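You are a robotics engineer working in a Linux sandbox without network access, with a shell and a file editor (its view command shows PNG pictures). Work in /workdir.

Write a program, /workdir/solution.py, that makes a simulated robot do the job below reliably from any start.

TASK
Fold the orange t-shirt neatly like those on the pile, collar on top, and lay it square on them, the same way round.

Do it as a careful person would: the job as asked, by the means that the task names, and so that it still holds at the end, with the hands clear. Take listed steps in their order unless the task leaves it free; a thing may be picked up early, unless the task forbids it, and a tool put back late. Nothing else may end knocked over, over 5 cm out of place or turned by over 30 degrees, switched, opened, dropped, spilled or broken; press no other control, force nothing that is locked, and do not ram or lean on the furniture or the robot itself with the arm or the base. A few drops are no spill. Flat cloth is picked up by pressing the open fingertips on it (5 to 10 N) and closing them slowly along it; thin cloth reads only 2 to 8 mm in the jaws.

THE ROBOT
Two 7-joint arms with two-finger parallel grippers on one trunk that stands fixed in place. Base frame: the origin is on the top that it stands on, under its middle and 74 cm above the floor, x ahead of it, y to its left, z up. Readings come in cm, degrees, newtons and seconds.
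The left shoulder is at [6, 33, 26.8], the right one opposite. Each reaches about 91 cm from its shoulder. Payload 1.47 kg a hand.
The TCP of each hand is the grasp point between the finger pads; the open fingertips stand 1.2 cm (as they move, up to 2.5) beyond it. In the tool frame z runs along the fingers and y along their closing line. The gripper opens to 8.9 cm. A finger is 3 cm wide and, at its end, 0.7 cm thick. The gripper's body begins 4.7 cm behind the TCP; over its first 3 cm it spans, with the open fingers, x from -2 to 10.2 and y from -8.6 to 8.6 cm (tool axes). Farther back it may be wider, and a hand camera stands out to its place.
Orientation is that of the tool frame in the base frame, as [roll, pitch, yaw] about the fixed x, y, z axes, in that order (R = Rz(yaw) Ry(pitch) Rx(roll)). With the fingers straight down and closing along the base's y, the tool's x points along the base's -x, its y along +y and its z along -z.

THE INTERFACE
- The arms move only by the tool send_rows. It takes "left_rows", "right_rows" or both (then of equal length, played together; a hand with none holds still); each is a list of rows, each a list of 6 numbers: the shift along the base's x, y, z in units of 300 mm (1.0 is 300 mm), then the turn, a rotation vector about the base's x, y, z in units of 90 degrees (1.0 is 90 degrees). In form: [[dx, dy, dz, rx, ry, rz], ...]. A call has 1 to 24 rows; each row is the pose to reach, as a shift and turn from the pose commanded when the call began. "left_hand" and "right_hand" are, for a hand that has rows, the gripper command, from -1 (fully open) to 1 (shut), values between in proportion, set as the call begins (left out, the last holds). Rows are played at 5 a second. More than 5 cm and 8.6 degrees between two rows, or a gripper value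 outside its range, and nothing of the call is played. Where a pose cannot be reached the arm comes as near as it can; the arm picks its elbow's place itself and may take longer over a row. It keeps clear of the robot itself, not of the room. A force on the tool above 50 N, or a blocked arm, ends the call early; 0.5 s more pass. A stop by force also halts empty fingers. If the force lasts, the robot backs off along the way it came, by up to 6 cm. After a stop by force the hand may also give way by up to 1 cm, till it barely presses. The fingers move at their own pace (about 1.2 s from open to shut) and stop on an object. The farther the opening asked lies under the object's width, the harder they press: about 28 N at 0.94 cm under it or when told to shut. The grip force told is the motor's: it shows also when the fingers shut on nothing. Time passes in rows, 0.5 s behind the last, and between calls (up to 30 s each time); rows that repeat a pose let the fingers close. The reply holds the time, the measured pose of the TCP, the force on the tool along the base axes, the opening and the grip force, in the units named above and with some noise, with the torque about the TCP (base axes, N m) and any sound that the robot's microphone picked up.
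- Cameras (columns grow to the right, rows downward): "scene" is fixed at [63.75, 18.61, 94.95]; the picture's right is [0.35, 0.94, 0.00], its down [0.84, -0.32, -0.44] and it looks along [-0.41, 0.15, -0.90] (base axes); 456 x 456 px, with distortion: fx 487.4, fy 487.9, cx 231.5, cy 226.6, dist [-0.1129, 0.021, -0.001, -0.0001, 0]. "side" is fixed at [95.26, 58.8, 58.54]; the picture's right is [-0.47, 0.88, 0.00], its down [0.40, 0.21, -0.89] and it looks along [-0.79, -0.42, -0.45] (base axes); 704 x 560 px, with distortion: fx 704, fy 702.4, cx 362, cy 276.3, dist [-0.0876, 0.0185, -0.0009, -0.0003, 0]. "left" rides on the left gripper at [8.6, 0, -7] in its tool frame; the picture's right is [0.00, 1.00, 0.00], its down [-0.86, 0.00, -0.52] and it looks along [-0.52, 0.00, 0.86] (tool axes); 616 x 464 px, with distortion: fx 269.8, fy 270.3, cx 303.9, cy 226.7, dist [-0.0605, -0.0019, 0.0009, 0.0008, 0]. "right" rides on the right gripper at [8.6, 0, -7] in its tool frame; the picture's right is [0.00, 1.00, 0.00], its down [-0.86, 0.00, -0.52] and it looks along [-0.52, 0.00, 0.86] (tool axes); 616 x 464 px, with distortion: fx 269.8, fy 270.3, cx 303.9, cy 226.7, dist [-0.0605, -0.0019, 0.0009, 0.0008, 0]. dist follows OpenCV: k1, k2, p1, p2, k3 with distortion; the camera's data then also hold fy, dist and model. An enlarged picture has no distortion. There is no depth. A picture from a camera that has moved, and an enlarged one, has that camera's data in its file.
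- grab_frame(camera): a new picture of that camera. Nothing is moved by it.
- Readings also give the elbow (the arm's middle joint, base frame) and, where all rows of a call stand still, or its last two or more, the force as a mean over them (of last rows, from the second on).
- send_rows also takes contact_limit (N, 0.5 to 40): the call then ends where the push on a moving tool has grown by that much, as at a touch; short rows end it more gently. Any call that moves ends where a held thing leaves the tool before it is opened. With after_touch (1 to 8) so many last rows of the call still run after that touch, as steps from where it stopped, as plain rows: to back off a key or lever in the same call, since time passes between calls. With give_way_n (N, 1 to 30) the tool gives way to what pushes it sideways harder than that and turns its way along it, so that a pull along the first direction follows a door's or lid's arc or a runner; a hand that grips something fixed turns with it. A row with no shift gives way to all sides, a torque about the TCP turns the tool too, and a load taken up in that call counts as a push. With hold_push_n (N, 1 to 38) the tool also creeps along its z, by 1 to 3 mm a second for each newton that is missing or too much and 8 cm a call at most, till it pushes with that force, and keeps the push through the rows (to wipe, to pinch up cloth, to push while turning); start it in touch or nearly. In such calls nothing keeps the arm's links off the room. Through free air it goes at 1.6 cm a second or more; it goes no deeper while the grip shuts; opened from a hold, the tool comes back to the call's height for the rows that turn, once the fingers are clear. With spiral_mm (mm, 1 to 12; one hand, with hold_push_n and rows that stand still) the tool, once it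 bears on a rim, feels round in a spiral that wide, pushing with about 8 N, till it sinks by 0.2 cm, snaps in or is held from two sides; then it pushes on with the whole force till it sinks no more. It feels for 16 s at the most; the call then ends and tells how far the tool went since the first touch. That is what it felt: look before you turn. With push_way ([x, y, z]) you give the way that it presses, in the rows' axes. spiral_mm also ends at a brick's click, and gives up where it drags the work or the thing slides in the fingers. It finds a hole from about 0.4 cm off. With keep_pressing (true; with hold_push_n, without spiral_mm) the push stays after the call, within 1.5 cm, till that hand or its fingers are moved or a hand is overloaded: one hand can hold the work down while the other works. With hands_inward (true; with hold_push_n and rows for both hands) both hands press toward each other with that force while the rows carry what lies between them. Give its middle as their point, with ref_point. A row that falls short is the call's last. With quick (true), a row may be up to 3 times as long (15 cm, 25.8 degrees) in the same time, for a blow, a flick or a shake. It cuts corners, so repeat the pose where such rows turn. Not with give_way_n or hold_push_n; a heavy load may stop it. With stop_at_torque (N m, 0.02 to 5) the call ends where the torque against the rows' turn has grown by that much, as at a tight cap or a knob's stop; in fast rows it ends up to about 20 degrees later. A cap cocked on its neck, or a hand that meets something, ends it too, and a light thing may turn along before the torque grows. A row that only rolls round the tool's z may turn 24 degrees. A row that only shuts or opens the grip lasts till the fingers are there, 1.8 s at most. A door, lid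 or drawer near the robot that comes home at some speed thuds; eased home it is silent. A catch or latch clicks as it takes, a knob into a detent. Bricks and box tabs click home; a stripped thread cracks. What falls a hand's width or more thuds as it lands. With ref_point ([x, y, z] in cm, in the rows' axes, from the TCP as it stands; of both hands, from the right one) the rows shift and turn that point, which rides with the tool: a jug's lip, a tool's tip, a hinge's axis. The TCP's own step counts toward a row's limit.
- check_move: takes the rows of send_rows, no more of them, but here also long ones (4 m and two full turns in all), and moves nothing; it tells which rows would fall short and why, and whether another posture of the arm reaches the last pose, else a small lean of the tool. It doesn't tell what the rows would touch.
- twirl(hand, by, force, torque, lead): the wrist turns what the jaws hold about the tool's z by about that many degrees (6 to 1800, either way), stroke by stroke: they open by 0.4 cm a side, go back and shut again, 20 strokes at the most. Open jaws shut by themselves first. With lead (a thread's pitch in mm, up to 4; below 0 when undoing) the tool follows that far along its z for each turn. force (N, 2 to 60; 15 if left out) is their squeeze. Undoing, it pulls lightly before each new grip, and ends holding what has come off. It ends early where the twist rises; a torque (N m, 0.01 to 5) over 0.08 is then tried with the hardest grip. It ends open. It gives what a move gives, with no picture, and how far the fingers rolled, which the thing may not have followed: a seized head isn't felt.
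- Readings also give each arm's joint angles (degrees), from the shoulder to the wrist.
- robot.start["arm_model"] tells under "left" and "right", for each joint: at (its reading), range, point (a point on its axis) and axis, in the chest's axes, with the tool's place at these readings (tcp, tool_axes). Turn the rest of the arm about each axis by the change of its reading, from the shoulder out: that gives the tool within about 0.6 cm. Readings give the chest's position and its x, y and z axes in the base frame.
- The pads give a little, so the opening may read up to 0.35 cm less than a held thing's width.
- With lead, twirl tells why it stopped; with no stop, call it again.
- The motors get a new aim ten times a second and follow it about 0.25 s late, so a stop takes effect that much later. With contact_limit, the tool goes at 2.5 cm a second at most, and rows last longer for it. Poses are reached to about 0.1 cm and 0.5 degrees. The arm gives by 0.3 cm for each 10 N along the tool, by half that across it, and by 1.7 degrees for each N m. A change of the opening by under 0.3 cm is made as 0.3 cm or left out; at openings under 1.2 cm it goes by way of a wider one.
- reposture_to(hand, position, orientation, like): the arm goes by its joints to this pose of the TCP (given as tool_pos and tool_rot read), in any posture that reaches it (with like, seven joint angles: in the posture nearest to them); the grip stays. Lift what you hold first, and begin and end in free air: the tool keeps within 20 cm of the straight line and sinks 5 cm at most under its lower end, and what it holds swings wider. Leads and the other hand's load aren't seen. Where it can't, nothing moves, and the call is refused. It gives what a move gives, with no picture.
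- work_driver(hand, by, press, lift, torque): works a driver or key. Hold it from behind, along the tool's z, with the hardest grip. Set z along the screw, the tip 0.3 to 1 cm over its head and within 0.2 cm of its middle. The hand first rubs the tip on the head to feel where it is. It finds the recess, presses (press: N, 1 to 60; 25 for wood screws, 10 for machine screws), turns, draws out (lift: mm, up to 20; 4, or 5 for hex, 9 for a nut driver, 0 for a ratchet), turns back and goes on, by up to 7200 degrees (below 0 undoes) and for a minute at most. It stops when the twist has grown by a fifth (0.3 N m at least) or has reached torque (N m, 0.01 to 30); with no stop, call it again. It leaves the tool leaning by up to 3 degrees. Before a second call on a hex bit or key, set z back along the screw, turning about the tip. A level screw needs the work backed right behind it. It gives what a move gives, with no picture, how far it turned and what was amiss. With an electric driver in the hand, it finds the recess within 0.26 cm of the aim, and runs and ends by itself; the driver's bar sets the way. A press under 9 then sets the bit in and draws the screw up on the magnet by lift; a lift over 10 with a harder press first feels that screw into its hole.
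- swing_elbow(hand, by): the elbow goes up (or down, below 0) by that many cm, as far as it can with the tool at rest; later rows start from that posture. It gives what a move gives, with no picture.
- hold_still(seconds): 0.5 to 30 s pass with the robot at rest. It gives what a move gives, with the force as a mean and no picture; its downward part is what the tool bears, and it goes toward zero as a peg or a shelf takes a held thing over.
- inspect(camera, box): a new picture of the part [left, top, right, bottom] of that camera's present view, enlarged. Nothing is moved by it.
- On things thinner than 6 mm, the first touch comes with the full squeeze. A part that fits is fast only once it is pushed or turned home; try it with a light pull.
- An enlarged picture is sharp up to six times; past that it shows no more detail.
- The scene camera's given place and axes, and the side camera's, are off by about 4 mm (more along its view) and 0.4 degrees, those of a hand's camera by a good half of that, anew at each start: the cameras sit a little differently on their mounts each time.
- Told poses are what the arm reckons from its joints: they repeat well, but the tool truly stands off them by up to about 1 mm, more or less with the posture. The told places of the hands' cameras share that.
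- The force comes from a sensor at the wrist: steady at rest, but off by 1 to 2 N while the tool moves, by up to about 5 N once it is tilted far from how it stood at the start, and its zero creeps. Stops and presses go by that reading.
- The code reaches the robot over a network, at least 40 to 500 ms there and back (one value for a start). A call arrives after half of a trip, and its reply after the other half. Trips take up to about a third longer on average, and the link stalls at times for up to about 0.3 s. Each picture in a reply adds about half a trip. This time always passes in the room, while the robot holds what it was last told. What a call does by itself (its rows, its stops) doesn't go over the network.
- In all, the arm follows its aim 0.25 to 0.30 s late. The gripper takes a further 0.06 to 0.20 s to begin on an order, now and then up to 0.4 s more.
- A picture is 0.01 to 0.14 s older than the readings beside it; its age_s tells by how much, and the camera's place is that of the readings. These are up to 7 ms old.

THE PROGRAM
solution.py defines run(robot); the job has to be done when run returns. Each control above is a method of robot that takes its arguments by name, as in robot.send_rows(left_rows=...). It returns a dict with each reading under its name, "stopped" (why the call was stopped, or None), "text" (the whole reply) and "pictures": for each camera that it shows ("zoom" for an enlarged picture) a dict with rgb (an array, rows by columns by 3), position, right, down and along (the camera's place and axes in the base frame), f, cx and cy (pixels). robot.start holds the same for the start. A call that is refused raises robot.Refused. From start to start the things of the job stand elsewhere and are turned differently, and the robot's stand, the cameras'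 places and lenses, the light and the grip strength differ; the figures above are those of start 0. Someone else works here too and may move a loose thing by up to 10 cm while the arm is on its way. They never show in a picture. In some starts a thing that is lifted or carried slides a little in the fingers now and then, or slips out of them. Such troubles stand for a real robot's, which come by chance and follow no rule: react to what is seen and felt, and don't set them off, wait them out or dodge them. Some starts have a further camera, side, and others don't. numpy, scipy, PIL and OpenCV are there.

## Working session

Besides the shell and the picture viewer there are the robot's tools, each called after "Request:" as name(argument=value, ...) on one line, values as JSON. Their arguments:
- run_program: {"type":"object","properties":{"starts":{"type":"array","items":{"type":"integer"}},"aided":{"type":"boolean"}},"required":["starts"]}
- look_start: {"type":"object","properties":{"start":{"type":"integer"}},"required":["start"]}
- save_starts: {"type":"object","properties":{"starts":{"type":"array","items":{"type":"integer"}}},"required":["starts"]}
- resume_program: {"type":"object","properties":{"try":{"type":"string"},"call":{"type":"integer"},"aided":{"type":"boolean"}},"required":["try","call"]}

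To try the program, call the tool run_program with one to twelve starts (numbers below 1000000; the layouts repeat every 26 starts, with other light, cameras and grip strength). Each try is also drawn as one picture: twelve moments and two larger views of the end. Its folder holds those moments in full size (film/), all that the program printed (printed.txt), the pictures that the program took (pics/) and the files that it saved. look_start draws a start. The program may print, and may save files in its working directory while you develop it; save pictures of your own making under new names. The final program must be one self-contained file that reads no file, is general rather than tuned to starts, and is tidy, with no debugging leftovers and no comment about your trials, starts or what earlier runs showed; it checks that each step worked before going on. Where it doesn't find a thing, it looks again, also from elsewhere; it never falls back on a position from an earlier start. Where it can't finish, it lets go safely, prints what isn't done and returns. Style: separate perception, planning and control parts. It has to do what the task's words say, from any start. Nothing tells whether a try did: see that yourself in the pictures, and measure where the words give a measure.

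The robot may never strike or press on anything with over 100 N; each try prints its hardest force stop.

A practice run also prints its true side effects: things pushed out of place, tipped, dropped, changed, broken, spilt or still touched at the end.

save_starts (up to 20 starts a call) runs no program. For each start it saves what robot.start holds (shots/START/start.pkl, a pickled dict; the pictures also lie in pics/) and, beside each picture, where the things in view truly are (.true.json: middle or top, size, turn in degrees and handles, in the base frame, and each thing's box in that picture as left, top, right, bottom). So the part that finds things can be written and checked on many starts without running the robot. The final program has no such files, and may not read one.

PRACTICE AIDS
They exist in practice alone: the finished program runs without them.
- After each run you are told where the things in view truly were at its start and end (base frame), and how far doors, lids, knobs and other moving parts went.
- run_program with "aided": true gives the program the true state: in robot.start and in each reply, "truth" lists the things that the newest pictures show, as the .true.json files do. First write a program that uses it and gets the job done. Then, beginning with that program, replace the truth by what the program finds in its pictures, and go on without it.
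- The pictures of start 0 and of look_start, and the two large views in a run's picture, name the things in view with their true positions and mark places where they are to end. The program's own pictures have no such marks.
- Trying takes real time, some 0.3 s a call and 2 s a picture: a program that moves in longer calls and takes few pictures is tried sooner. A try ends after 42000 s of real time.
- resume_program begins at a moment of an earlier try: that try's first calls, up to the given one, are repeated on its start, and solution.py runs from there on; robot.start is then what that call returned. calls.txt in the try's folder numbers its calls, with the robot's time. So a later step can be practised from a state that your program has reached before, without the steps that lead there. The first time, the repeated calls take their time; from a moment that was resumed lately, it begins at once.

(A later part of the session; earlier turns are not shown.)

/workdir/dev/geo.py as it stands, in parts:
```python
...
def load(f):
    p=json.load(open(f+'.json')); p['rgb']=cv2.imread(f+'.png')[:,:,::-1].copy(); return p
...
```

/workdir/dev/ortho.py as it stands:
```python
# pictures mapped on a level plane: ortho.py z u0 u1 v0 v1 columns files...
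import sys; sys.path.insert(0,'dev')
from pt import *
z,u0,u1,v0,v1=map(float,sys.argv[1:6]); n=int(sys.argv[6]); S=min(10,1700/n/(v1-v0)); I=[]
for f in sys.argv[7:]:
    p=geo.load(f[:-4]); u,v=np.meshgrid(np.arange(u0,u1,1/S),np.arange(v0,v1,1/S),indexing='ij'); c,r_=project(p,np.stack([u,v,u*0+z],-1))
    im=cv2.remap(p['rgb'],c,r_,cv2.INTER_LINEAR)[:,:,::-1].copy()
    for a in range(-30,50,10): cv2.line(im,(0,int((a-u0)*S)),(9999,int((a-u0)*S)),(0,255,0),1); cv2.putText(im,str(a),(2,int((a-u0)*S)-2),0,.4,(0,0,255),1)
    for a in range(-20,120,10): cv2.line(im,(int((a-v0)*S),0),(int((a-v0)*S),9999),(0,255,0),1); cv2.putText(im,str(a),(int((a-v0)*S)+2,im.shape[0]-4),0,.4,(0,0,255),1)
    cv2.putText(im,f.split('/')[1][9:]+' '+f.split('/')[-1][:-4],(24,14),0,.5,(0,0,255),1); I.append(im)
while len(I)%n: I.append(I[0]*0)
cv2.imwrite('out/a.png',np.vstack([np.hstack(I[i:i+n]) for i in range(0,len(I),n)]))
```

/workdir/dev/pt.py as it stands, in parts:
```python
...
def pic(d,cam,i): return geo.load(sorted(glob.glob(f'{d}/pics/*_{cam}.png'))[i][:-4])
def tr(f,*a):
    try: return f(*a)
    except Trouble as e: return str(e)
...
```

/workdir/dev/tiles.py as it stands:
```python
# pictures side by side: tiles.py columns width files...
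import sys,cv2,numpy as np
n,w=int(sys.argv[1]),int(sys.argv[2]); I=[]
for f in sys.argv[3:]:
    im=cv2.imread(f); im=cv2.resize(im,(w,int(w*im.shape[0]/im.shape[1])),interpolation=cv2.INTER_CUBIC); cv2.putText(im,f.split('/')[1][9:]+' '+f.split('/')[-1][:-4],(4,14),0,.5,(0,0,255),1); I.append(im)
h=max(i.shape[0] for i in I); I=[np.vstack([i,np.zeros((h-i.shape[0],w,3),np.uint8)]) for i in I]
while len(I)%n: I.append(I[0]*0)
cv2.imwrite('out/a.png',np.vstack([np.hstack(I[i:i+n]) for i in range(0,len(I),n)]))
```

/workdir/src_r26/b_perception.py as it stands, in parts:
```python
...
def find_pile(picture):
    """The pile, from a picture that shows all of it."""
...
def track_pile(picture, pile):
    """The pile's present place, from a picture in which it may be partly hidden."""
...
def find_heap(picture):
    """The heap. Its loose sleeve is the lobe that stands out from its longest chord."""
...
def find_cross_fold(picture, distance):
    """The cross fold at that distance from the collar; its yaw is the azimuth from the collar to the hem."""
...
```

```bash
cd /workdir; ls runs/027_start2092/pics/*_side.png | wc -l; python3 dev/tiles.py 5 360 $(ls runs/027_start2092/pics/*_side.png | head -20); head -30 runs/027_start2092/printed.txt
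```

```text
19
50.7 [51.87, 23.25, 27.86] [-0.5, -0.4, -0.6] None
  L [20.2 53.1 27.9 22.6  0.1  0. ] R [ 8.500e+00  1.330e+01  3.400e+01  1.235e+02 -1.200e+00 -1.000e-01]
52.5 [54.99, 34.14, 49.95] [-0.3, 0.0, -0.2] None
  L [14.8 63.1 50.  67.7  2.2  2.4] R [ 10.8  14.5  50.  157.9  -5.4   0.3]
54.4 [58.36, 41.74, 60.86] [-1.0, -1.6, -0.5] None
  L [12.  71.2 61.  90.2 17.2 24.3] R [ 11.9  15.   58.  174.7  -8.    0.9]
56.1 [58.34, 41.77, 60.84] [-1.4, -1.3, -0.7] None
  L [12.  71.2 61.  90.3 17.2 24.4] R [ 11.9  15.1  58.  174.7  -8.    0.9]
58.5 [54.08, 46.74, 43.06] [-1.0, -1.2, -0.6] None
  L [ 5.2 71.3 43.1 90.2  0.2  0. ] R [  5.   15.1  40.  175.1 -16.9   0.4]
61.1 [58.73, 42.0, 27.48] [-1.0, -0.4, -0.7] None
  L [11.8 71.2 27.5 90.3 -0.1 -0. ] R [ 1.180e+01  1.500e+01  2.440e+01  1.749e+02 -1.080e+01  1.000e-01]
63.6 [66.98, 33.81, 17.36] [-0.9, -0.2, -0.3] None
  L [23.5 71.3 17.4 90.2 -0.1  0.1] R [ 2.340e+01  1.500e+01  1.420e+01  1.751e+02 -5.400e+00  1.000e-01]
65.2 [75.22, 25.69, 7.29] [-0.9, -0.5, 0.5] None
  L [35.  71.4  7.3 90.3 -0.2  0.1] R [ 34.9  15.1   4.  174.9   0.    0.2]
68.0 [75.11, 25.57, 7.16] [-0.4, 0.0, 0.0] None
  L [35.  71.2  7.2 90.2 -0.1 -0. ] R [ 34.9  15.   12.  175.    0.    0.4]
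69.4 [75.11, 25.57, 7.15] [-0.3, -0.1, -0.1] None
  L [35.  71.2  7.2 90.2 -0.1 -0. ] R [ 18.   16.2  28.8 100.2  -2.7  16.8]
71.2 [75.12, 25.6, 7.18] [-0.3, -0.1, -0.3] None
  L [35.  71.2  7.2 90.2 -0.1  0.1] R [13.7 14.9  2.5 77.   0.3 -0.1]
77.5 [75.12, 25.59, 7.17] [-0.3, -0.1, -0.3] None
  L [35.  71.2  7.2 90.2 -0.1  0.1] R [13.7 15.1  2.7 76.7 -0.1  0.4]
78.5 [75.12, 25.59, 7.16] [-0.2, -0.1, -0.1] None
  L [35.  71.2  7.2 90.2 -0.1  0.1] R [13.8 14.8  5.3 76.8 -0.   0.3]
80.8 [64.85, 33.56, 23.7] [-0.4, -0.2, -0.4] None
  L [22.1 69.6 23.7 90.3 -0.1  0.1] R [21.9  9.5 21.9 89.8 -5.  -0.1]
82.5 [67.88, 32.52, 51.16] [-0.8, -1.1, -1.5] None
  L [25.3 71.3 51.3 90.2 18.1 17.8] R [25.2  9.6 49.6 90.  -0.9  0.2]
```

View /workdir/out/a.png

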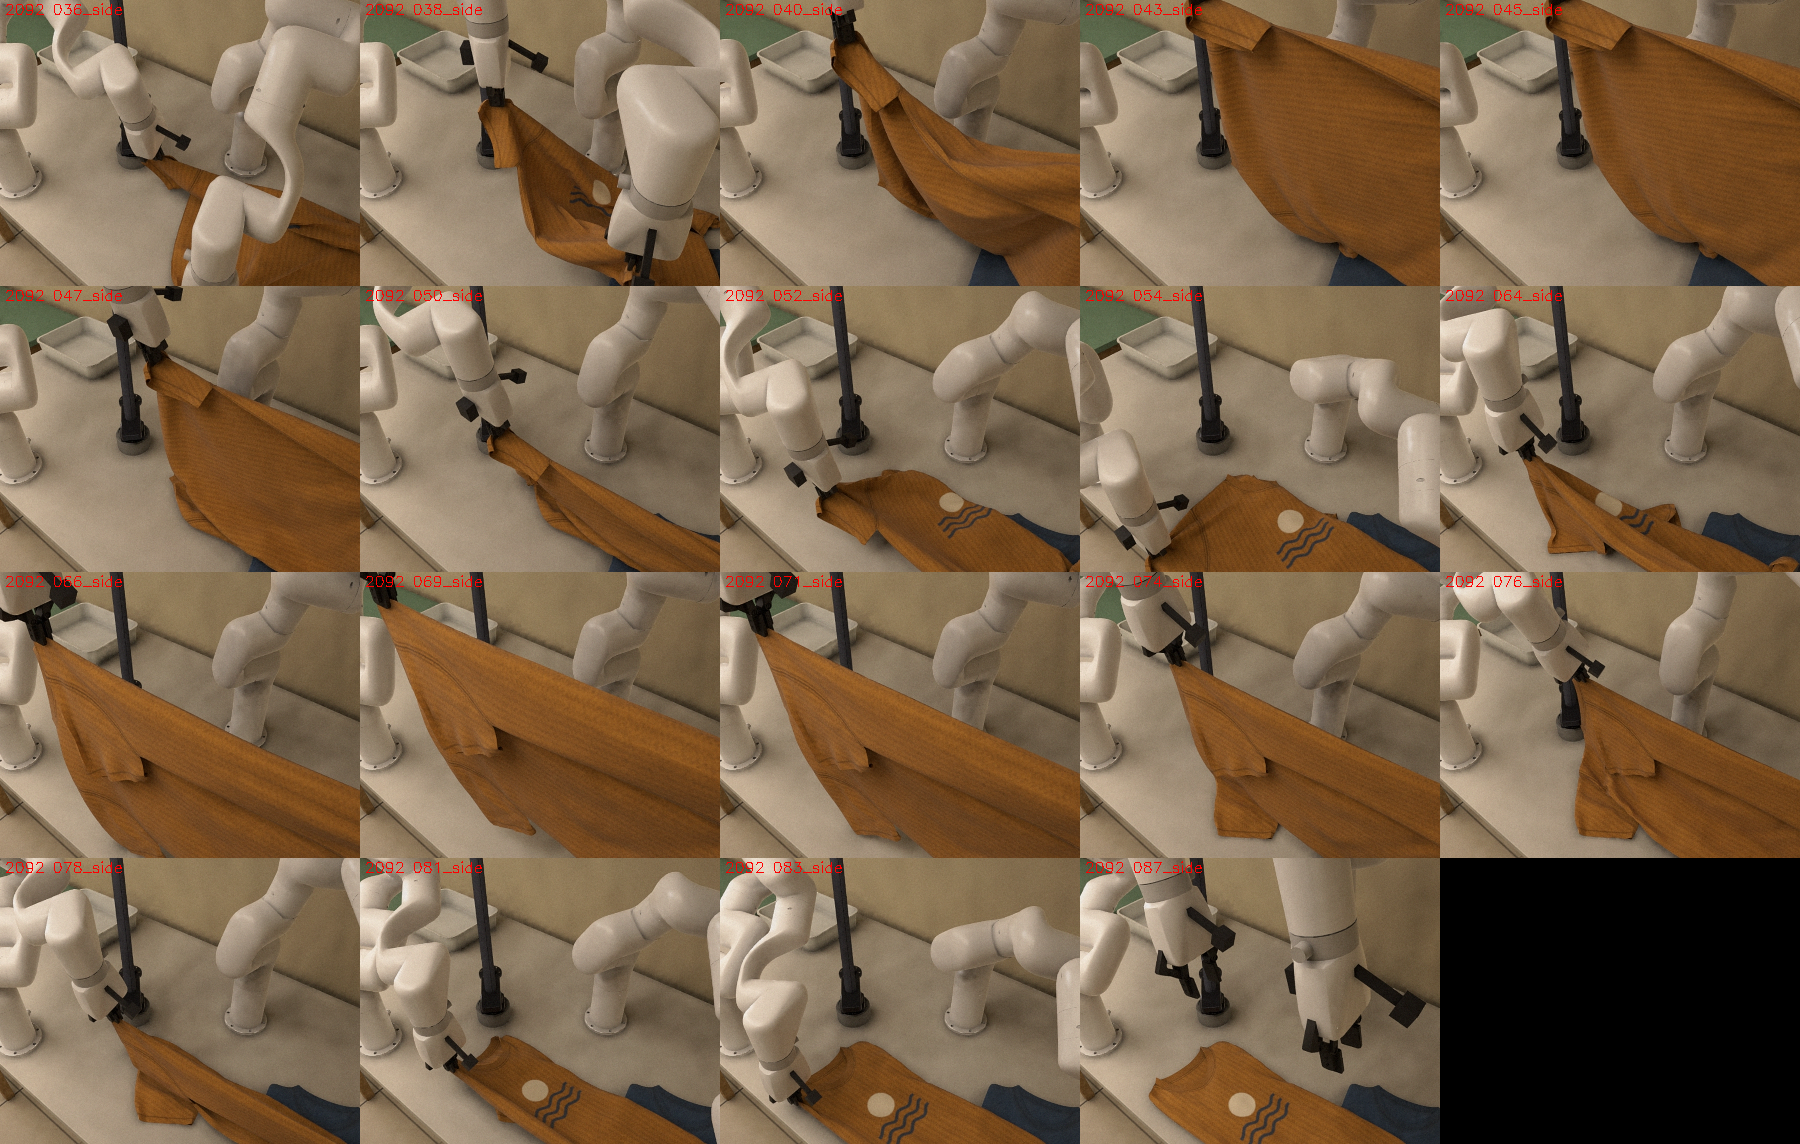

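```bash
cd /workdir && d=runs/026_start5224/pics; python3 dev/ortho.py 3 -18 38 28 88 3 $d/023_left.png $d/027_left.png $d/034_right.png $d/043_left.png $d/062_right.png $d/076_left.png; cp out/a.png out/b.png; f=runs/026_start5224/film; python3 dev/tiles.py 3 560 $f/03_32s.png $f/04_45s.png $f/08_99s.png $f/09_106s.png $f/10_120s.png $f/11_137s.png
python3 - <<'EOF'
import sys; sys.path.insert(0,'dev')
from pt import *
d='runs/026_start5224'
P=find_pile(pic(d,'left',1)); print(P); P=track_pile(geo.load(d+'/pics/023_left'),P); print(P); print(tr(track_pile,geo.load(d+'/pics/076_left'),P))
print(find_heap(geo.load(d+'/pics/006_left')), find_cross_fold(geo.load(d+'/pics/062_right'),35.4))
EOF
```

```text
Pile(centre=array([12.61196469, 77.11791506]), yaw=np.float64(-3.501142347429992), width=np.float64(27.23545412177937), length=np.float64(35.10657325363573))
Pile(centre=array([14.00706864, 65.67286671]), yaw=np.float64(10.66595470776744), width=np.float64(27.23545412177937), length=np.float64(35.10657325363573))
Pile(centre=array([19.06936291, 65.57570639]), yaw=np.float64(27.76494411513214), width=np.float64(27.23545412177937), length=np.float64(35.10657325363573))
Heap(middle=array([10.07849428, 43.48991882]), tip=array([22.72042122, 54.0887377 ]), side=21.17495056161846) CrossFold(middle=array([18.38109449, 41.89086861]), yaw=np.float64(90.73682049210939), width=np.float64(23.74325987076905))
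```

View /workdir/out/b.png

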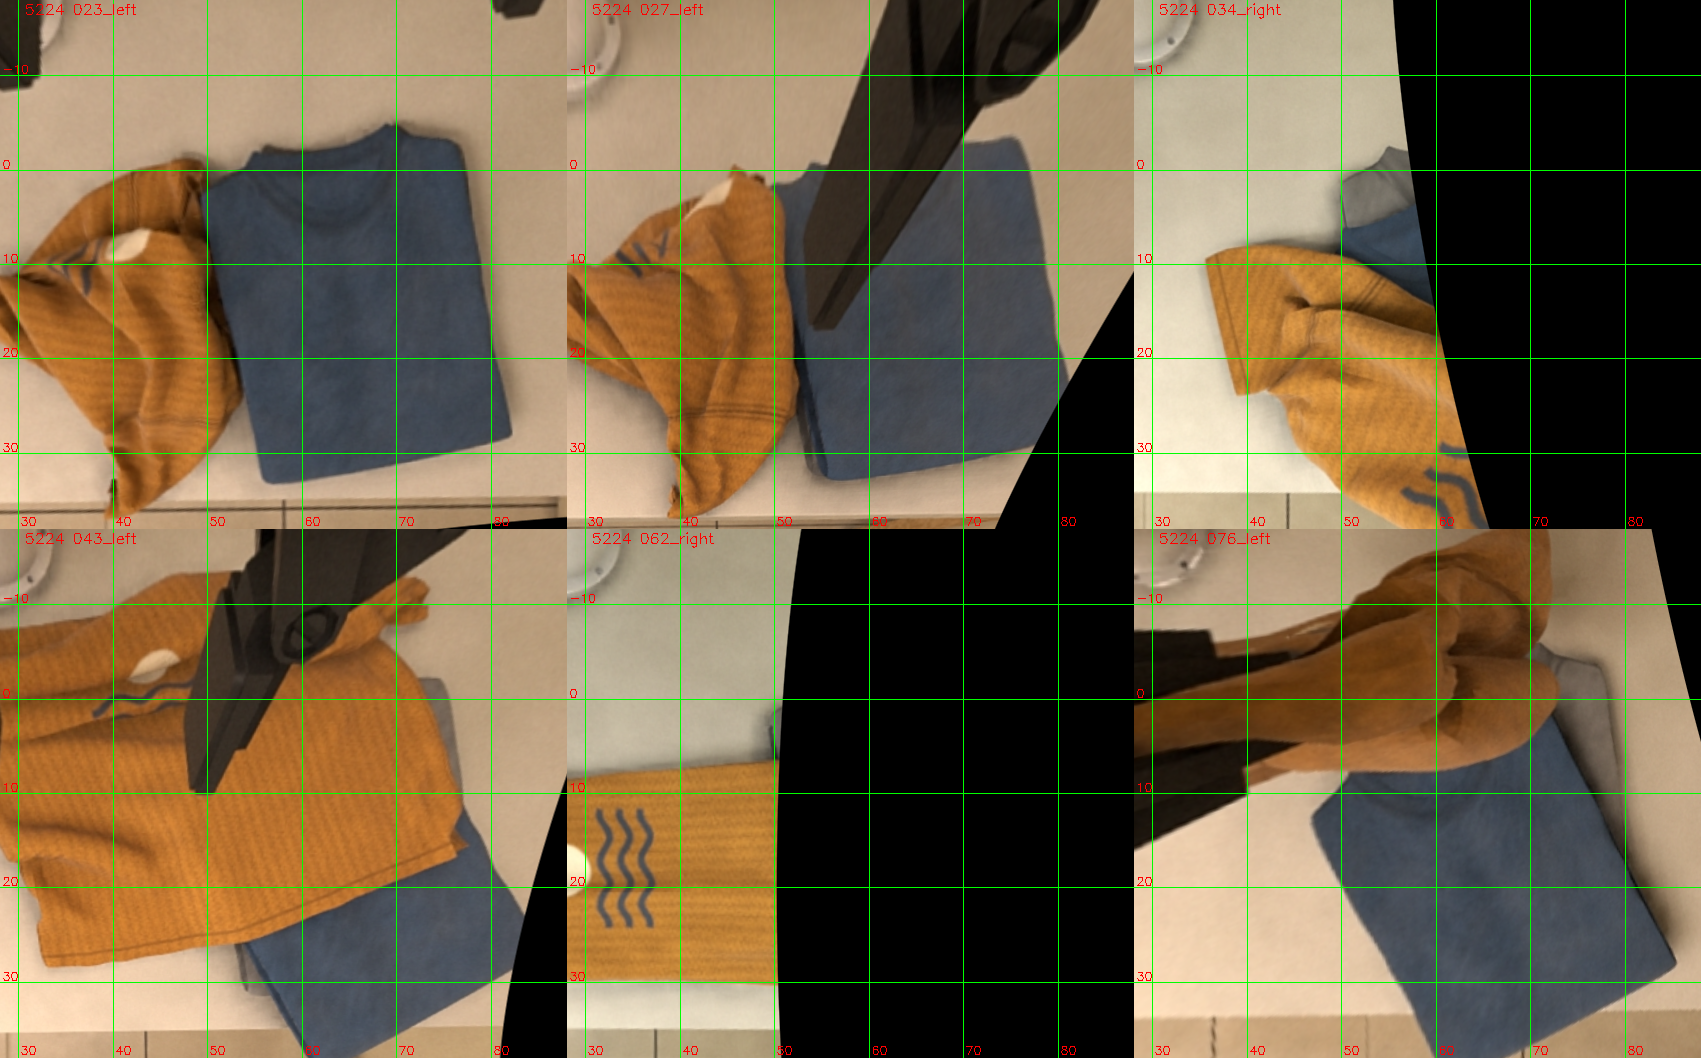

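View /workdir/out/a.png

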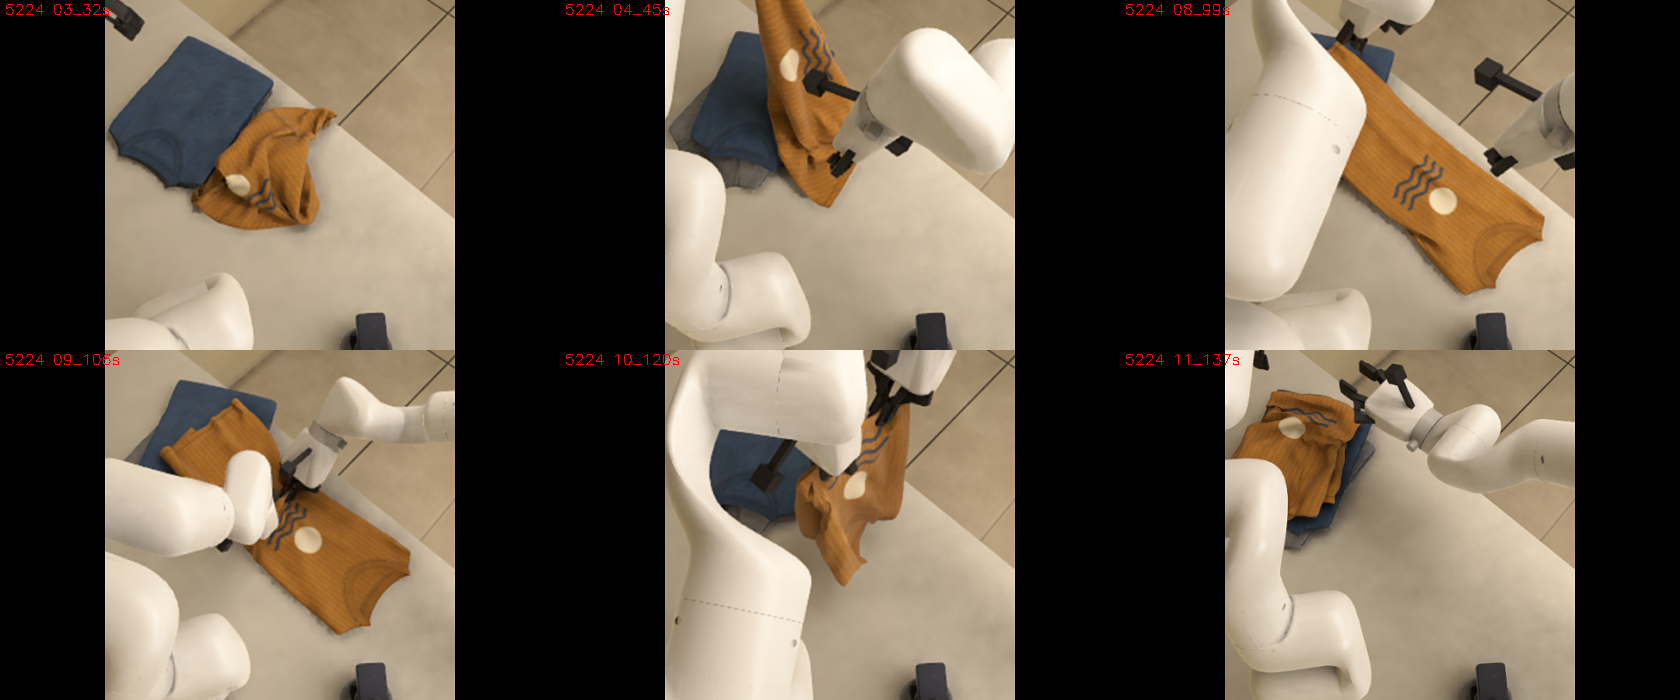

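```bash
cd /workdir && for d in 018_start20 017_start13 023_start7825 023_start1323; do echo $d; grep -B3 -A3 find_trailing runs/$d/log.txt | grep "^t=" | cut -c1-220; done; cat dev/kin.py | head -90; python3 dev/tiles.py 2 800 runs/026_start4180/film/08_44s.png runs/026_start4180/film/09_44s.png; ls runs/026_start4180/film -la; cat runs/026_start4180/pics/033_right.json
```

```text
018_start20
t=34.1 take_sleeves/take_loose_sleeve/pinch/pinch | l [24.1,38.5,5.2] L0 F[-0.3,0.1,-0.1] w0.56 el-10 j7 4 
t=38.5 take_sleeves | l [16.4,64.9,52.0] L11 F[-0.3,0.3,-0.7] w0.51 el-14 j7 30 | r [4.4,32.0,32.8] L17 F[0.2,-0.1,0.1] w8.88 el29 j7 27 
t=40.5 take_sleeves/take/pinch/pinch/press | r [-1.1,38.9,2.5] L0 F[0.4,-1.3,3.7] w4.99 el25 j7 51 
t=41.4 take_sleeves/take/pinch/pinch/press | r [-1.1,38.9,2.5] L0 F[0.6,-0.9,5.1] w5.04 el25 j7 51 
t=44.5 take_sleeves/take/pinch/pinch | r [-1.0,38.8,5.2] L0 F[0.1,0.3,0.1] w0.24 el25 j7 50 
017_start13
t=19.6 take_sleeves/grip/pinch | l [12.8,49.6,5.3] L0 F[0.2,0.5,-0.1] w0.47 el-14 j7 25 
t=23.8 take_sleeves | l [16.5,65.1,52.0] L11 F[-0.1,0.1,-1.0] w0.47 el-13 j7 25 | r [4.6,32.3,32.9] L17 F[0.4,0.8,-0.6] w8.89 el26 j7 22 
t=25.9 take_sleeves/grip/pinch/press | r [0.9,42.8,2.5] L0 F[0.4,0.0,2.2] w4.99 el23 j7 43 
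t=26.9 take_sleeves/grip/pinch/press | r [0.9,42.8,2.5] L0 F[0.4,0.7,3.2] w4.99 el23 j7 43 
t=27.9 take_sleeves/grip/pinch/press | r [0.9,42.8,2.5] L0 F[0.6,-0.1,4.8] w5.03 el23 j7 43 
023_start7825
t=43.4 take_sleeves/take_loose_sleeve/pinch/pinch | l [28.3,36.3,4.9] L0 F[-0.2,0.1,-0.2] w0.51 el-7 j7 15 
t=47.7 take_sleeves | l [20.6,63.0,52.0] L14 F[0.6,0.3,-0.9] w0.51 el-13 j7 33 | r [8.6,30.2,32.8] L17 F[0.0,0.0,-0.1] w8.87 el24 j7 10 
t=49.8 take_sleeves/take/pinch/pinch/press | r [5.5,38.8,2.5] L0 F[-0.2,-0.9,4.8] w5.0 el27 j7 44 
t=53.6 take_sleeves/take/pinch/pinch | r [5.5,38.8,5.4] L0 F[0.3,0.3,0.2] w0.32 el27 j7 43 
t=60.0 spread_hem | l [-9.8,71.9,27.3] L0 F[0.1,0.0,-0.5] w0.47 el-18 j7 25 | r [5.8,14.0,27.3] L15 F[-0.2,0.5,-0.7] w0.32 el17 j7 -17 
023_start1323
t=26.6 take_sleeves/take_loose_sleeve/pinch/pinch | l [16.9,44.6,5.3] L0 F[-0.0,0.6,-0.6] w0.51 el-12 j7 13 
t=29.8 take_sleeves | l [19.7,61.8,52.0] L11 F[-0.1,0.4,-1.2] w0.51 el-11 j7 28 | r [7.8,28.9,32.9] L16 F[-0.4,0.6,-0.5] w8.89 el24 j7 11 
t=31.8 take_sleeves/take/pinch/pinch/press | r [2.8,40.4,2.5] L0 F[0.3,-0.3,3.4] w4.99 el24 j7 50 
t=32.7 take_sleeves/take/pinch/pinch/press | r [2.7,40.4,2.5] L0 F[0.1,-0.4,4.7] w4.99 el24 j7 50 
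t=36.0 take_sleeves/take/pinch/pinch | r [2.8,40.4,5.2] L0 F[0.4,0.6,0.1] w0.23 el25 j7 49 
import numpy as np,pickle
from scipy.spatial.transform import Rotation as Rot
def rod(a,t):
    K=np.array([[0,-a[2],a[1]],[a[2],0,-a[0]],[-a[1],a[0],0]]); return np.eye(3)+np.sin(t)*K+(1-np.cos(t))*K@K
class Arm:
    def __init__(s,start,h):
        m=start['arm_model'][h]; s.c=np.array(start['chest position']); s.at=np.radians(m['at']); s.rng=np.radians(m['range'])
        s.pt=np.array(m['point'])+s.c; s.ax=np.array(m['axis']); s.ax/=np.linalg.norm(s.ax,axis=1)[:,None]
        s.tcp=np.array(m['tcp'])+s.c; s.R=Rot.from_matrix(np.array(m['tool_axes']).T).as_matrix(); s.side=1 if h=='left' else -1
    def fk(s,q):
        R=np.eye(3); t=np.zeros(3); P=[];A=[]
        for i in range(7):
            p=R@s.pt[i]+t; a=R@s.ax[i]; P.append(p);A.append(a)
            Q=rod(a,q[i]-s.at[i]); R=Q@R; t=Q@(t-p)+p
        return R@s.tcp+t,R@s.R,np.array(P),np.array(A)
    def ik(s,p,R,q,rest=None,n=60):
        q=q.copy()
        for _ in range(n):
            x,Q,P,A=s.fk(q); e=np.r_[p-x,20*Rot.from_matrix(R@Q.T).as_rotvec()]
            J=np.vstack([np.cross(A,x-P).T,20*A.T])
            Ji=J.T@np.linalg.inv(J@J.T+1.0*np.eye(6)); d=Ji@e
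            if rest is not None and _<n-8: d+=(np.eye(7)-Ji@J)@(0.2*(rest-q)*np.array([.3,.3,1,.3,.5,.3,.1]))
            d*=min(1,0.35/np.abs(d).max()); q=np.clip(q+d,s.rng[:,0]+.02,s.rng[:,1]-.02)
        x,Q,P,A=s.fk(q)
        return q,np.linalg.norm(p-x),np.degrees(np.linalg.norm(Rot.from_matrix(R@Q.T).as_rotvec())),P
total 1744
drwxr-xr-x 2 agent agent   4096 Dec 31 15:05 .
drwxr-xr-x 4 agent agent   4096 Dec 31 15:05 ..
-rw-r--r-- 1 agent agent 155725 Jan  1  1970 00_0s.png
-rw-r--r-- 1 agent agent 139889 Jan  1  1970 01_6s.png
-rw-r--r-- 1 agent agent 142358 Jan  1  1970 02_16s.png
-rw-r--r-- 1 agent agent 142358 Jan  1  1970 03_16s.png
-rw-r--r-- 1 agent agent 147273 Jan  1  1970 04_23s.png
-rw-r--r-- 1 agent agent 144070 Jan  1  1970 05_29s.png
-rw-r--r-- 1 agent agent 142433 Jan  1  1970 06_34s.png
-rw-r--r-- 1 agent agent 142557 Jan  1  1970 07_39s.png
-rw-r--r-- 1 agent agent 147348 Jan  1  1970 08_44s.png
-rw-r--r-- 1 agent agent 147348 Jan  1  1970 09_44s.png
-rw-r--r-- 1 agent agent 148224 Jan  1  1970 10_50s.png
-rw-r--r-- 1 agent agent 158148 Jan  1  1970 11_52s.png
{"position": [28.95, 26.14, 41.91], "right": [0.8187, -0.5741, -0.0025], "down": [-0.5565, -0.7947, 0.2424], "along": [-0.1411, -0.1971, -0.9702], "f": 269.8, "cx": 303.9, "cy": 226.7, "fy": 270.3, "dist": [-0.0605, -0.0019, 0.0009, 0.0008, 0], "model": "radial", "age_s": 0.025}
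```

View /workdir/out/a.png

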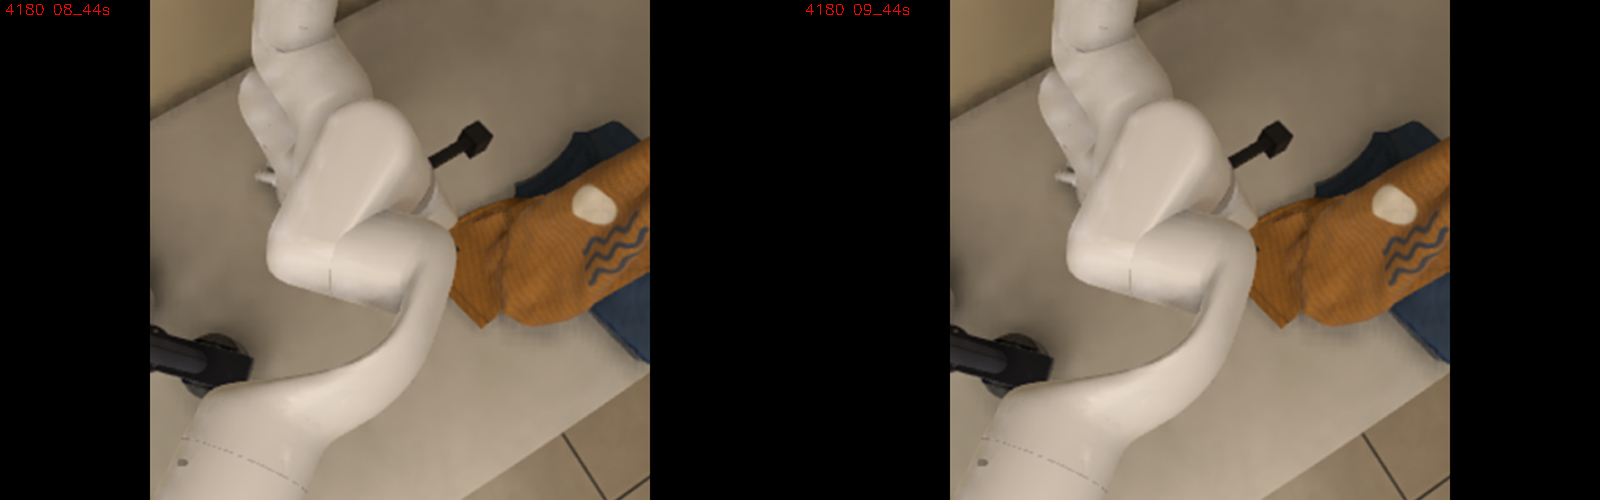

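```bash
cd /workdir; ls; ls runs | tail -5; wc -l src/*; diff -r src src_r26 && echo same
```

```text
dev
out
pics
runs
shots
solution.py
src
src_r11
src_r15
src_r18
src_r23
src_r24
src_r26
start0
026_start2092
026_start4180
026_start5224
026_start7298
027_start2092
   56 src/a_head.py
  306 src/b_perception.py
  127 src/c_planning.py
  159 src/d_control.py
  303 src/e_job.py
   79 src/z_dev.py
 1030 total
same
```

```bash
cd /workdir; cat src/a_head.py src/c_planning.py src/d_control.py
```

```text
"""Fold the crumpled t-shirt and lay it square on the pile.

The shirt is spread by its two sleeve tips, hung from one of its side fold lines and laid down with a
reversal, which tucks both sides under. The strip is then lifted at its cross fold, laid on the pile and patted
square. The pile is slid within reach of both hands for this, and slid back afterward.

All places are in bench axes, in cm: u toward the bench's front edge, v along the bench, z up.
Azimuths are in degrees from u toward v.
"""
from contextlib import suppress
from dataclasses import dataclass, replace

import cv2
import numpy as np
from scipy.spatial.transform import Rotation

BENCH_AXES = Rotation.from_euler("z", -45, degrees=True).as_matrix()
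HANDS = ("left", "right")


class Trouble(Exception):
    """A step did not work."""


class Stopped(Trouble):
    """A move ended before its last pose."""


def vec(*values):
    return np.array(values, float)


def unit(vector):
    return np.asarray(vector, float) / (np.linalg.norm(vector) + 1e-9)


def heading(degrees):
    return vec(np.cos(np.radians(degrees)), np.sin(np.radians(degrees)))


def azimuth(vector):
    return float(np.degrees(np.arctan2(vector[1], vector[0])))


def left_of(direction):
    return vec(-direction[1], direction[0])


def wrap(degrees):
    return (degrees + 180) % 360 - 180


def at(point, z):
    return vec(point[0], point[1], z)


# ------------------------------------------------------------------------------------------------ planning
#
# A hand's pose is [u, v, z, yaw, lean toward u, lean toward v]. The place is that of the TCP and the yaw the
# azimuth of the tool's x, both with the fingers down. The lean then tips the fingers that way by so many degrees,
# about the pinched cloth.

DOWN = vec(0, 0, -1)
CAMERA_OFFSET = vec(8.6, 0, -7)
HAND_LENGTH, WRIST_OFFSET, WRIST_REACH = 24.7, 7.6, 62.0
FINGER_WIDTH, PINCH_DEPTH = 3.0, 1.0
TIGHTEST_ARC = 25.0
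PINCH_ZONE = vec((9, 47), (24, 50))  # the far corners of the patch where the hem and the cross fold are pinched


def fingertip_reach(opening):
    """How far the fingertips stand beyond the TCP."""
    return 2.54 - 5.5 * (1 - np.sqrt(1 - ((opening - 1.7) / 11) ** 2))


def tilt(lean):
    return Rotation.from_rotvec([lean[1], -lean[0], 0], degrees=True).as_matrix()


def orientation(yaw, lean):
    x = at(heading(yaw), 0)
    return tilt(lean) @ np.stack([x, np.cross(DOWN, x), DOWN], 1)


@dataclass(frozen=True)
class Arm:
    """What one arm can reach, and the poses that suit it."""
    shoulder: np.ndarray

    def bearing(self, point):
        return azimuth(point[:2] - self.shoulder[:2])

    def pose(self, point, z, yaw, lean=(0, 0)):
        """A pose whose yaw is counted within half a turn of the arm's bearing, as its last joint needs."""
        bearing = self.bearing(point)
        return np.r_[point[:2], z, bearing + wrap(yaw - bearing), lean]

    def pose_of(self, position, axes):
        """The pose that gives the tool this position and these axes."""
        lean = unit(axes[:2, 2]) * np.degrees(np.arccos(np.clip(-axes[2, 2], -1, 1)))
        upright = tilt(-lean) @ axes[:, 0]
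        place = position + PINCH_DEPTH * (axes[:, 2] - DOWN)
        return self.pose(place, place[2], azimuth(upright), lean)

    def grip_yaw(self, grip):
        """Of the two yaws that raise this ridge, the one with the camera away from the arm."""
        bearing = self.bearing(grip.point)
        return bearing + (grip.ridge - bearing + 90) % 180 - 90

    def view(self, point, z, yaw, lean=17):
        """The pose that holds the camera at height z over the point, looking nearly straight down."""
        axes = orientation(yaw, lean * heading(yaw))
        return self.pose_of(at(point, z) - axes @ CAMERA_OFFSET, axes)

    def touching(self, point, z, yaw, opening, lean=0):
        """The pose in which the open fingertips, leaning toward the camera's side, stand at height z."""
        axes = orientation(yaw, lean * heading(yaw))
        tips = at(point, z + FINGER_WIDTH / 2 * abs(axes[2, 0]))
        return self.pose_of(tips - fingertip_reach(opening) * axes[:, 2], axes)

    def needed_lean(self, pose):
        """The least further lean away from the shoulder that brings the pose within reach."""
        outward = heading(self.bearing(pose))

        def reaches(degrees):
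            fingers = orientation(pose[3], pose[4:] + degrees * outward)[:, 2]
            flange = pose[:3] + PINCH_DEPTH * DOWN - (HAND_LENGTH + PINCH_DEPTH) * fingers - self.shoulder
            axial = flange @ fingers
            return np.hypot(axial, np.linalg.norm(flange - axial * fingers) - WRIST_OFFSET) <= WRIST_REACH

        low, high = 0.0, 0.0 if reaches(0) else 75.0
        while high - low > 0.3:
            middle = (low + high) / 2
            low, high = (low, middle) if reaches(middle) else (middle, high)
        return high * outward

    def tipped(self, pose, lean):
        """The pose with a further lean, turned about the pinched cloth."""
        axes = tilt(lean) @ self.frame(pose)[1]
        return self.pose_of(pose[:3] - PINCH_DEPTH * (axes[:, 2] - DOWN), axes)

    def frame(self, pose):
        """The tool's position and axes for a pose."""
        axes = orientation(pose[3], pose[4:] + self.needed_lean(pose))
        return pose[:3] - PINCH_DEPTH * (axes[:, 2] - DOWN), axes


def shifted(pose, u=0.0, v=0.0, z=0.0):
    return pose + vec(u, v, z, 0, 0, 0)


def pushed(pile, distance, turn):
    """The pile after a push of that distance across it, along an arc that turns it by `turn`."""
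    chord = distance * np.sinc(turn / 360) * heading(pile.yaw + 90 + turn / 2)
    return replace(pile, centre=pile.centre + chord, yaw=pile.yaw + turn)


def well_placed(pile, right_arm, slack=0.0):
    """Whether the pile is clear of the pinches, yet the right hand gets along it without leaning far."""
    ends = (-pile.length / 2, pile.length + PILE_HEIGHT + 1, 50), (pile.length / 2 - 2, PILE_HEIGHT + 4.5, 34)
    reached = all(np.linalg.norm(right_arm.needed_lean(right_arm.pose(pile.point(along, -pile.width / 4), z, 90)))
                  <= limit + 3 * slack for along, z, limit in ends)
    return reached and pile.local(PINCH_ZONE)[1].max() < slack - pile.width / 2


def plan_fetch(pile, right_arm):
    """The smallest push, as distance and turn, after which the pile is well placed."""
    pushes = [(distance, turn) for distance in range(-25, 17) for turn in range(-15, 31, 3)
              if abs(np.radians(turn)) * TIGHTEST_ARC <= abs(distance)]
    for distance, turn in sorted(pushes, key=lambda push: abs(push[0]) + 0.08 * abs(push[1])):
        if well_placed(pushed(pile, distance, turn), right_arm):
            return distance, turn
    raise Trouble("the pile lies out of reach")


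def plan_return(pile, home):
    """The push that takes the pile back toward where it was; the pile turns a third farther than the fingers."""
    turn = 0.75 * wrap(home.yaw - pile.yaw)
    distance = (home.centre - pile.centre) @ heading(pile.yaw + 90 + turn / 2)
    limit = np.degrees(abs(distance) / TIGHTEST_ARC)
    return distance, float(np.clip(turn, -limit, limit))


# ------------------------------------------------------------------------------------------------- control

OPEN = 8.9
ONE_LAYER, TWO_LAYERS, FOUR_LAYERS = 0.12, 0.28, 0.52  # the least that a ridge of so much cloth reads in the jaws
GIVE = 0.03  # cm by which the arm yields to a newton
MOST_ROWS, ROW_TURN = 24, 22.0


class Hands:
    """Moves both hands through poses in bench axes and keeps the newest readings."""

    def __init__(self, robot):
        self.robot = robot
        self.readings = dict(robot.start)
        chest = np.asarray(robot.start["chest position"])
        self.arms = {hand: Arm(BENCH_AXES.T @ (chest + robot.start["arm_model"][hand]["point"][1])) for hand in HANDS}
        self.aim = {hand: self.measured(hand) for hand in HANDS}

    def measured(self, hand):
        axes = Rotation.from_euler("xyz", self.readings[hand + "_tool_rot"], degrees=True).as_matrix()
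        return self.arms[hand].pose_of(BENCH_AXES.T @ self.readings[hand + "_tool_pos"], BENCH_AXES.T @ axes)

    def force(self, hand):
        return BENCH_AXES.T @ self.readings[hand + "_contact_force"]

    def opening(self, hand):
        return self.readings[hand + "_grip_width"]

    def look(self, camera):
        reply = self.robot.grab_frame(camera=camera)
        self.readings.update(reply)
        return reply["pictures"][camera]

    def move(self, *legs, openings=None, **options):
        """Play legs in turn. A leg is (poses by hand, cm a row), or a number of rows at rest."""
        openings = openings or {}
        hands = [hand for hand in HANDS
                 if hand in openings or any(hand in leg[0] for leg in legs if not isinstance(leg, int))]
        holding = [hand for hand in HANDS if self.holds(hand) and hand not in openings]
        grips = {hand + "_hand": float(1 - 2 * width / OPEN) for hand, width in openings.items()}
        rows = self._rows(hands, legs)
        while rows:
            steps = self._steps(hands, rows)
            count = len(steps[hands[0] + "_rows"])
            stop = self._send(**steps, **grips, **(options or {"quick": True}))
            misses = [max(np.linalg.norm((self.measured(hand) - row[hand])[:3]) for hand in hands)
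                      for row in rows[:count]]
            if stop or misses[-1] > 2.5:
                self.aim.update({hand: self.measured(hand) for hand in hands})
                if "left the tool" not in stop:
                    raise Stopped(f"a move ended early ({stop or 'out of reach'})")
                count = int(np.argmin(misses)) + 1
            else:
                self.aim.update(rows[count - 1])
            if not all(map(self.holds, holding)):
                raise Trouble("the shirt slipped from the fingers")
            rows = rows[count:]

    def _steps(self, hands, rows):
        """As many of the rows as one call takes, in that call's terms."""
        starts = {hand: self.arms[hand].frame(self.aim[hand]) for hand in hands}
        steps = {hand: [self._step(starts[hand], self.arms[hand].frame(row[hand])) for row in rows[:MOST_ROWS]]
                 for hand in hands}
        turns = np.max([np.linalg.norm(np.array(steps[hand])[:, 3:], axis=1) for hand in hands], 0)
        count = int(np.argmax(np.r_[turns, 2] > 1.7))
        return {hand + "_rows": [step.tolist() for step in steps[hand][:count]] for hand in hands}

    def _rows(self, hands, legs):
        rows = [{hand: self.aim[hand] for hand in hands}]
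        for leg in legs:
            last = rows[-1]
            if isinstance(leg, int):
                rows += [last] * leg
                continue
            change = {hand: leg[0].get(hand, last[hand]) - last[hand] for hand in hands}
            count = max(max(np.linalg.norm(d[:3]) / leg[1], np.linalg.norm(d[3:]) / ROW_TURN) for d in change.values())
            count = max(1, int(np.ceil(count - 0.05)))
            for k in range(1, count + 1):
                rows += self._halved(rows[-1], {hand: last[hand] + change[hand] * k / count for hand in hands})
        return rows[1:]

    def _halved(self, before, after):
        """The row `after`, preceded by more where leaning for reach would turn a hand too fast."""
        turns = [self._step(self.arms[hand].frame(before[hand]), self.arms[hand].frame(after[hand]))[3:]
                 for hand in after]
        apart = max(np.linalg.norm(after[hand] - before[hand]) for hand in after)
        if max(map(np.linalg.norm, turns)) * 90 < 25 or apart < 0.1:
            return [after]
        middle = {hand: (before[hand] + after[hand]) / 2 for hand in after}
        return self._halved(before, middle) + self._halved(middle, after)

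    @staticmethod
    def _step(start, end):
        turn = Rotation.from_matrix(end[1] @ start[1].T).as_rotvec(degrees=True)
        return np.r_[BENCH_AXES @ (end[0] - start[0]) / 30, BENCH_AXES @ turn / 90]

    def _send(self, **arguments):
        """One call; tells why it stopped, if it did."""
        try:
            reply = self.robot.send_rows(**arguments)
        except self.robot.Refused as refusal:
            return f"refused: {refusal}"
        self.readings.update(reply)
        return reply["stopped"] or ""

    def raised(self, hands, by):
        return {hand: shifted(self.aim[hand], z=by) for hand in hands}

    def feel(self, poses):
        """Move slowly to the poses; tells whether something was in the way."""
        try:
            self.move((poses, 1), contact_limit=10)
        except Stopped:
            return True
        return False

    def press(self, poses, opening, newtons, approach=()):
        """Set the open fingertips down on cloth; in these poses they just touch it."""
        def above(gap):
            return {hand: shifted(pose, z=gap) for hand, pose in poses.items()}

        unloaded = {hand: self.force(hand)[2] for hand in poses}
        self.move(*approach, (above(7), 12), (above(1.5), 6), (above(-GIVE * newtons), 2),
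                  openings=dict.fromkeys(poses, opening))
        before = dict.fromkeys(poses, -np.inf)
        for _ in range(10):
            pushes = {hand: self.force(hand)[2] - unloaded[hand] for hand in poses}
            missing = {hand: newtons - push for hand, push in pushes.items() if not -4 < newtons - push < 2.5}
            if not missing:
                return
            yielding = {hand: lack > 0 and pushes[hand] < max(1, before[hand] + 1) for hand, lack in missing.items()}
            self.move(({hand: shifted(self.aim[hand], z=-0.45 if yielding[hand] else -1.2 * GIVE * lack)
                        for hand, lack in missing.items()}, 2))
            before = pushes
        raise Trouble("the fingertips found nothing firm to press on")

    def pinch(self, hand, pose, opening):
        """Raise a ridge of single cloth, easing upward as the closing fingers grow longer."""
        self.press({hand: pose}, opening, 6.5)
        rises = [0.3 * (fingertip_reach(max(1.7, opening - 1.5 * k)) - fingertip_reach(opening))
                 for k in range(1, int(opening / 1.5) + 3)]
        self.move(*[(self.raised([hand], rise), 2) for rise in rises], (self.raised([hand], 3), 3), openings={hand: 0})

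    def pinch_layers(self, poses, approach=(), newtons=8.0):
        """Raise a tall ridge of all the layers, under a steady push."""
        self.press(poses, OPEN, newtons, approach)
        self.move(3, openings=dict.fromkeys(poses, 0), hold_push_n=newtons, push_way=DOWN.tolist())
        self.aim.update({hand: shifted(self.measured(hand), z=-GIVE * newtons) for hand in poses})
        self.move((self.raised(poses, 3), 3), openings=dict.fromkeys(poses, 0))

    def holds(self, hand):
        return ONE_LAYER < self.opening(hand) < 1.5

    def release(self, hands, *then, opening=5.0):
        """Open the hands and draw them back along their fingers."""
        back = {hand: shifted(self.aim[hand], *-8 * self.arms[hand].frame(self.aim[hand])[1][:, 2]) for hand in hands}
        self.move(3, (back, 8), *then, openings=dict.fromkeys(hands, opening))
```

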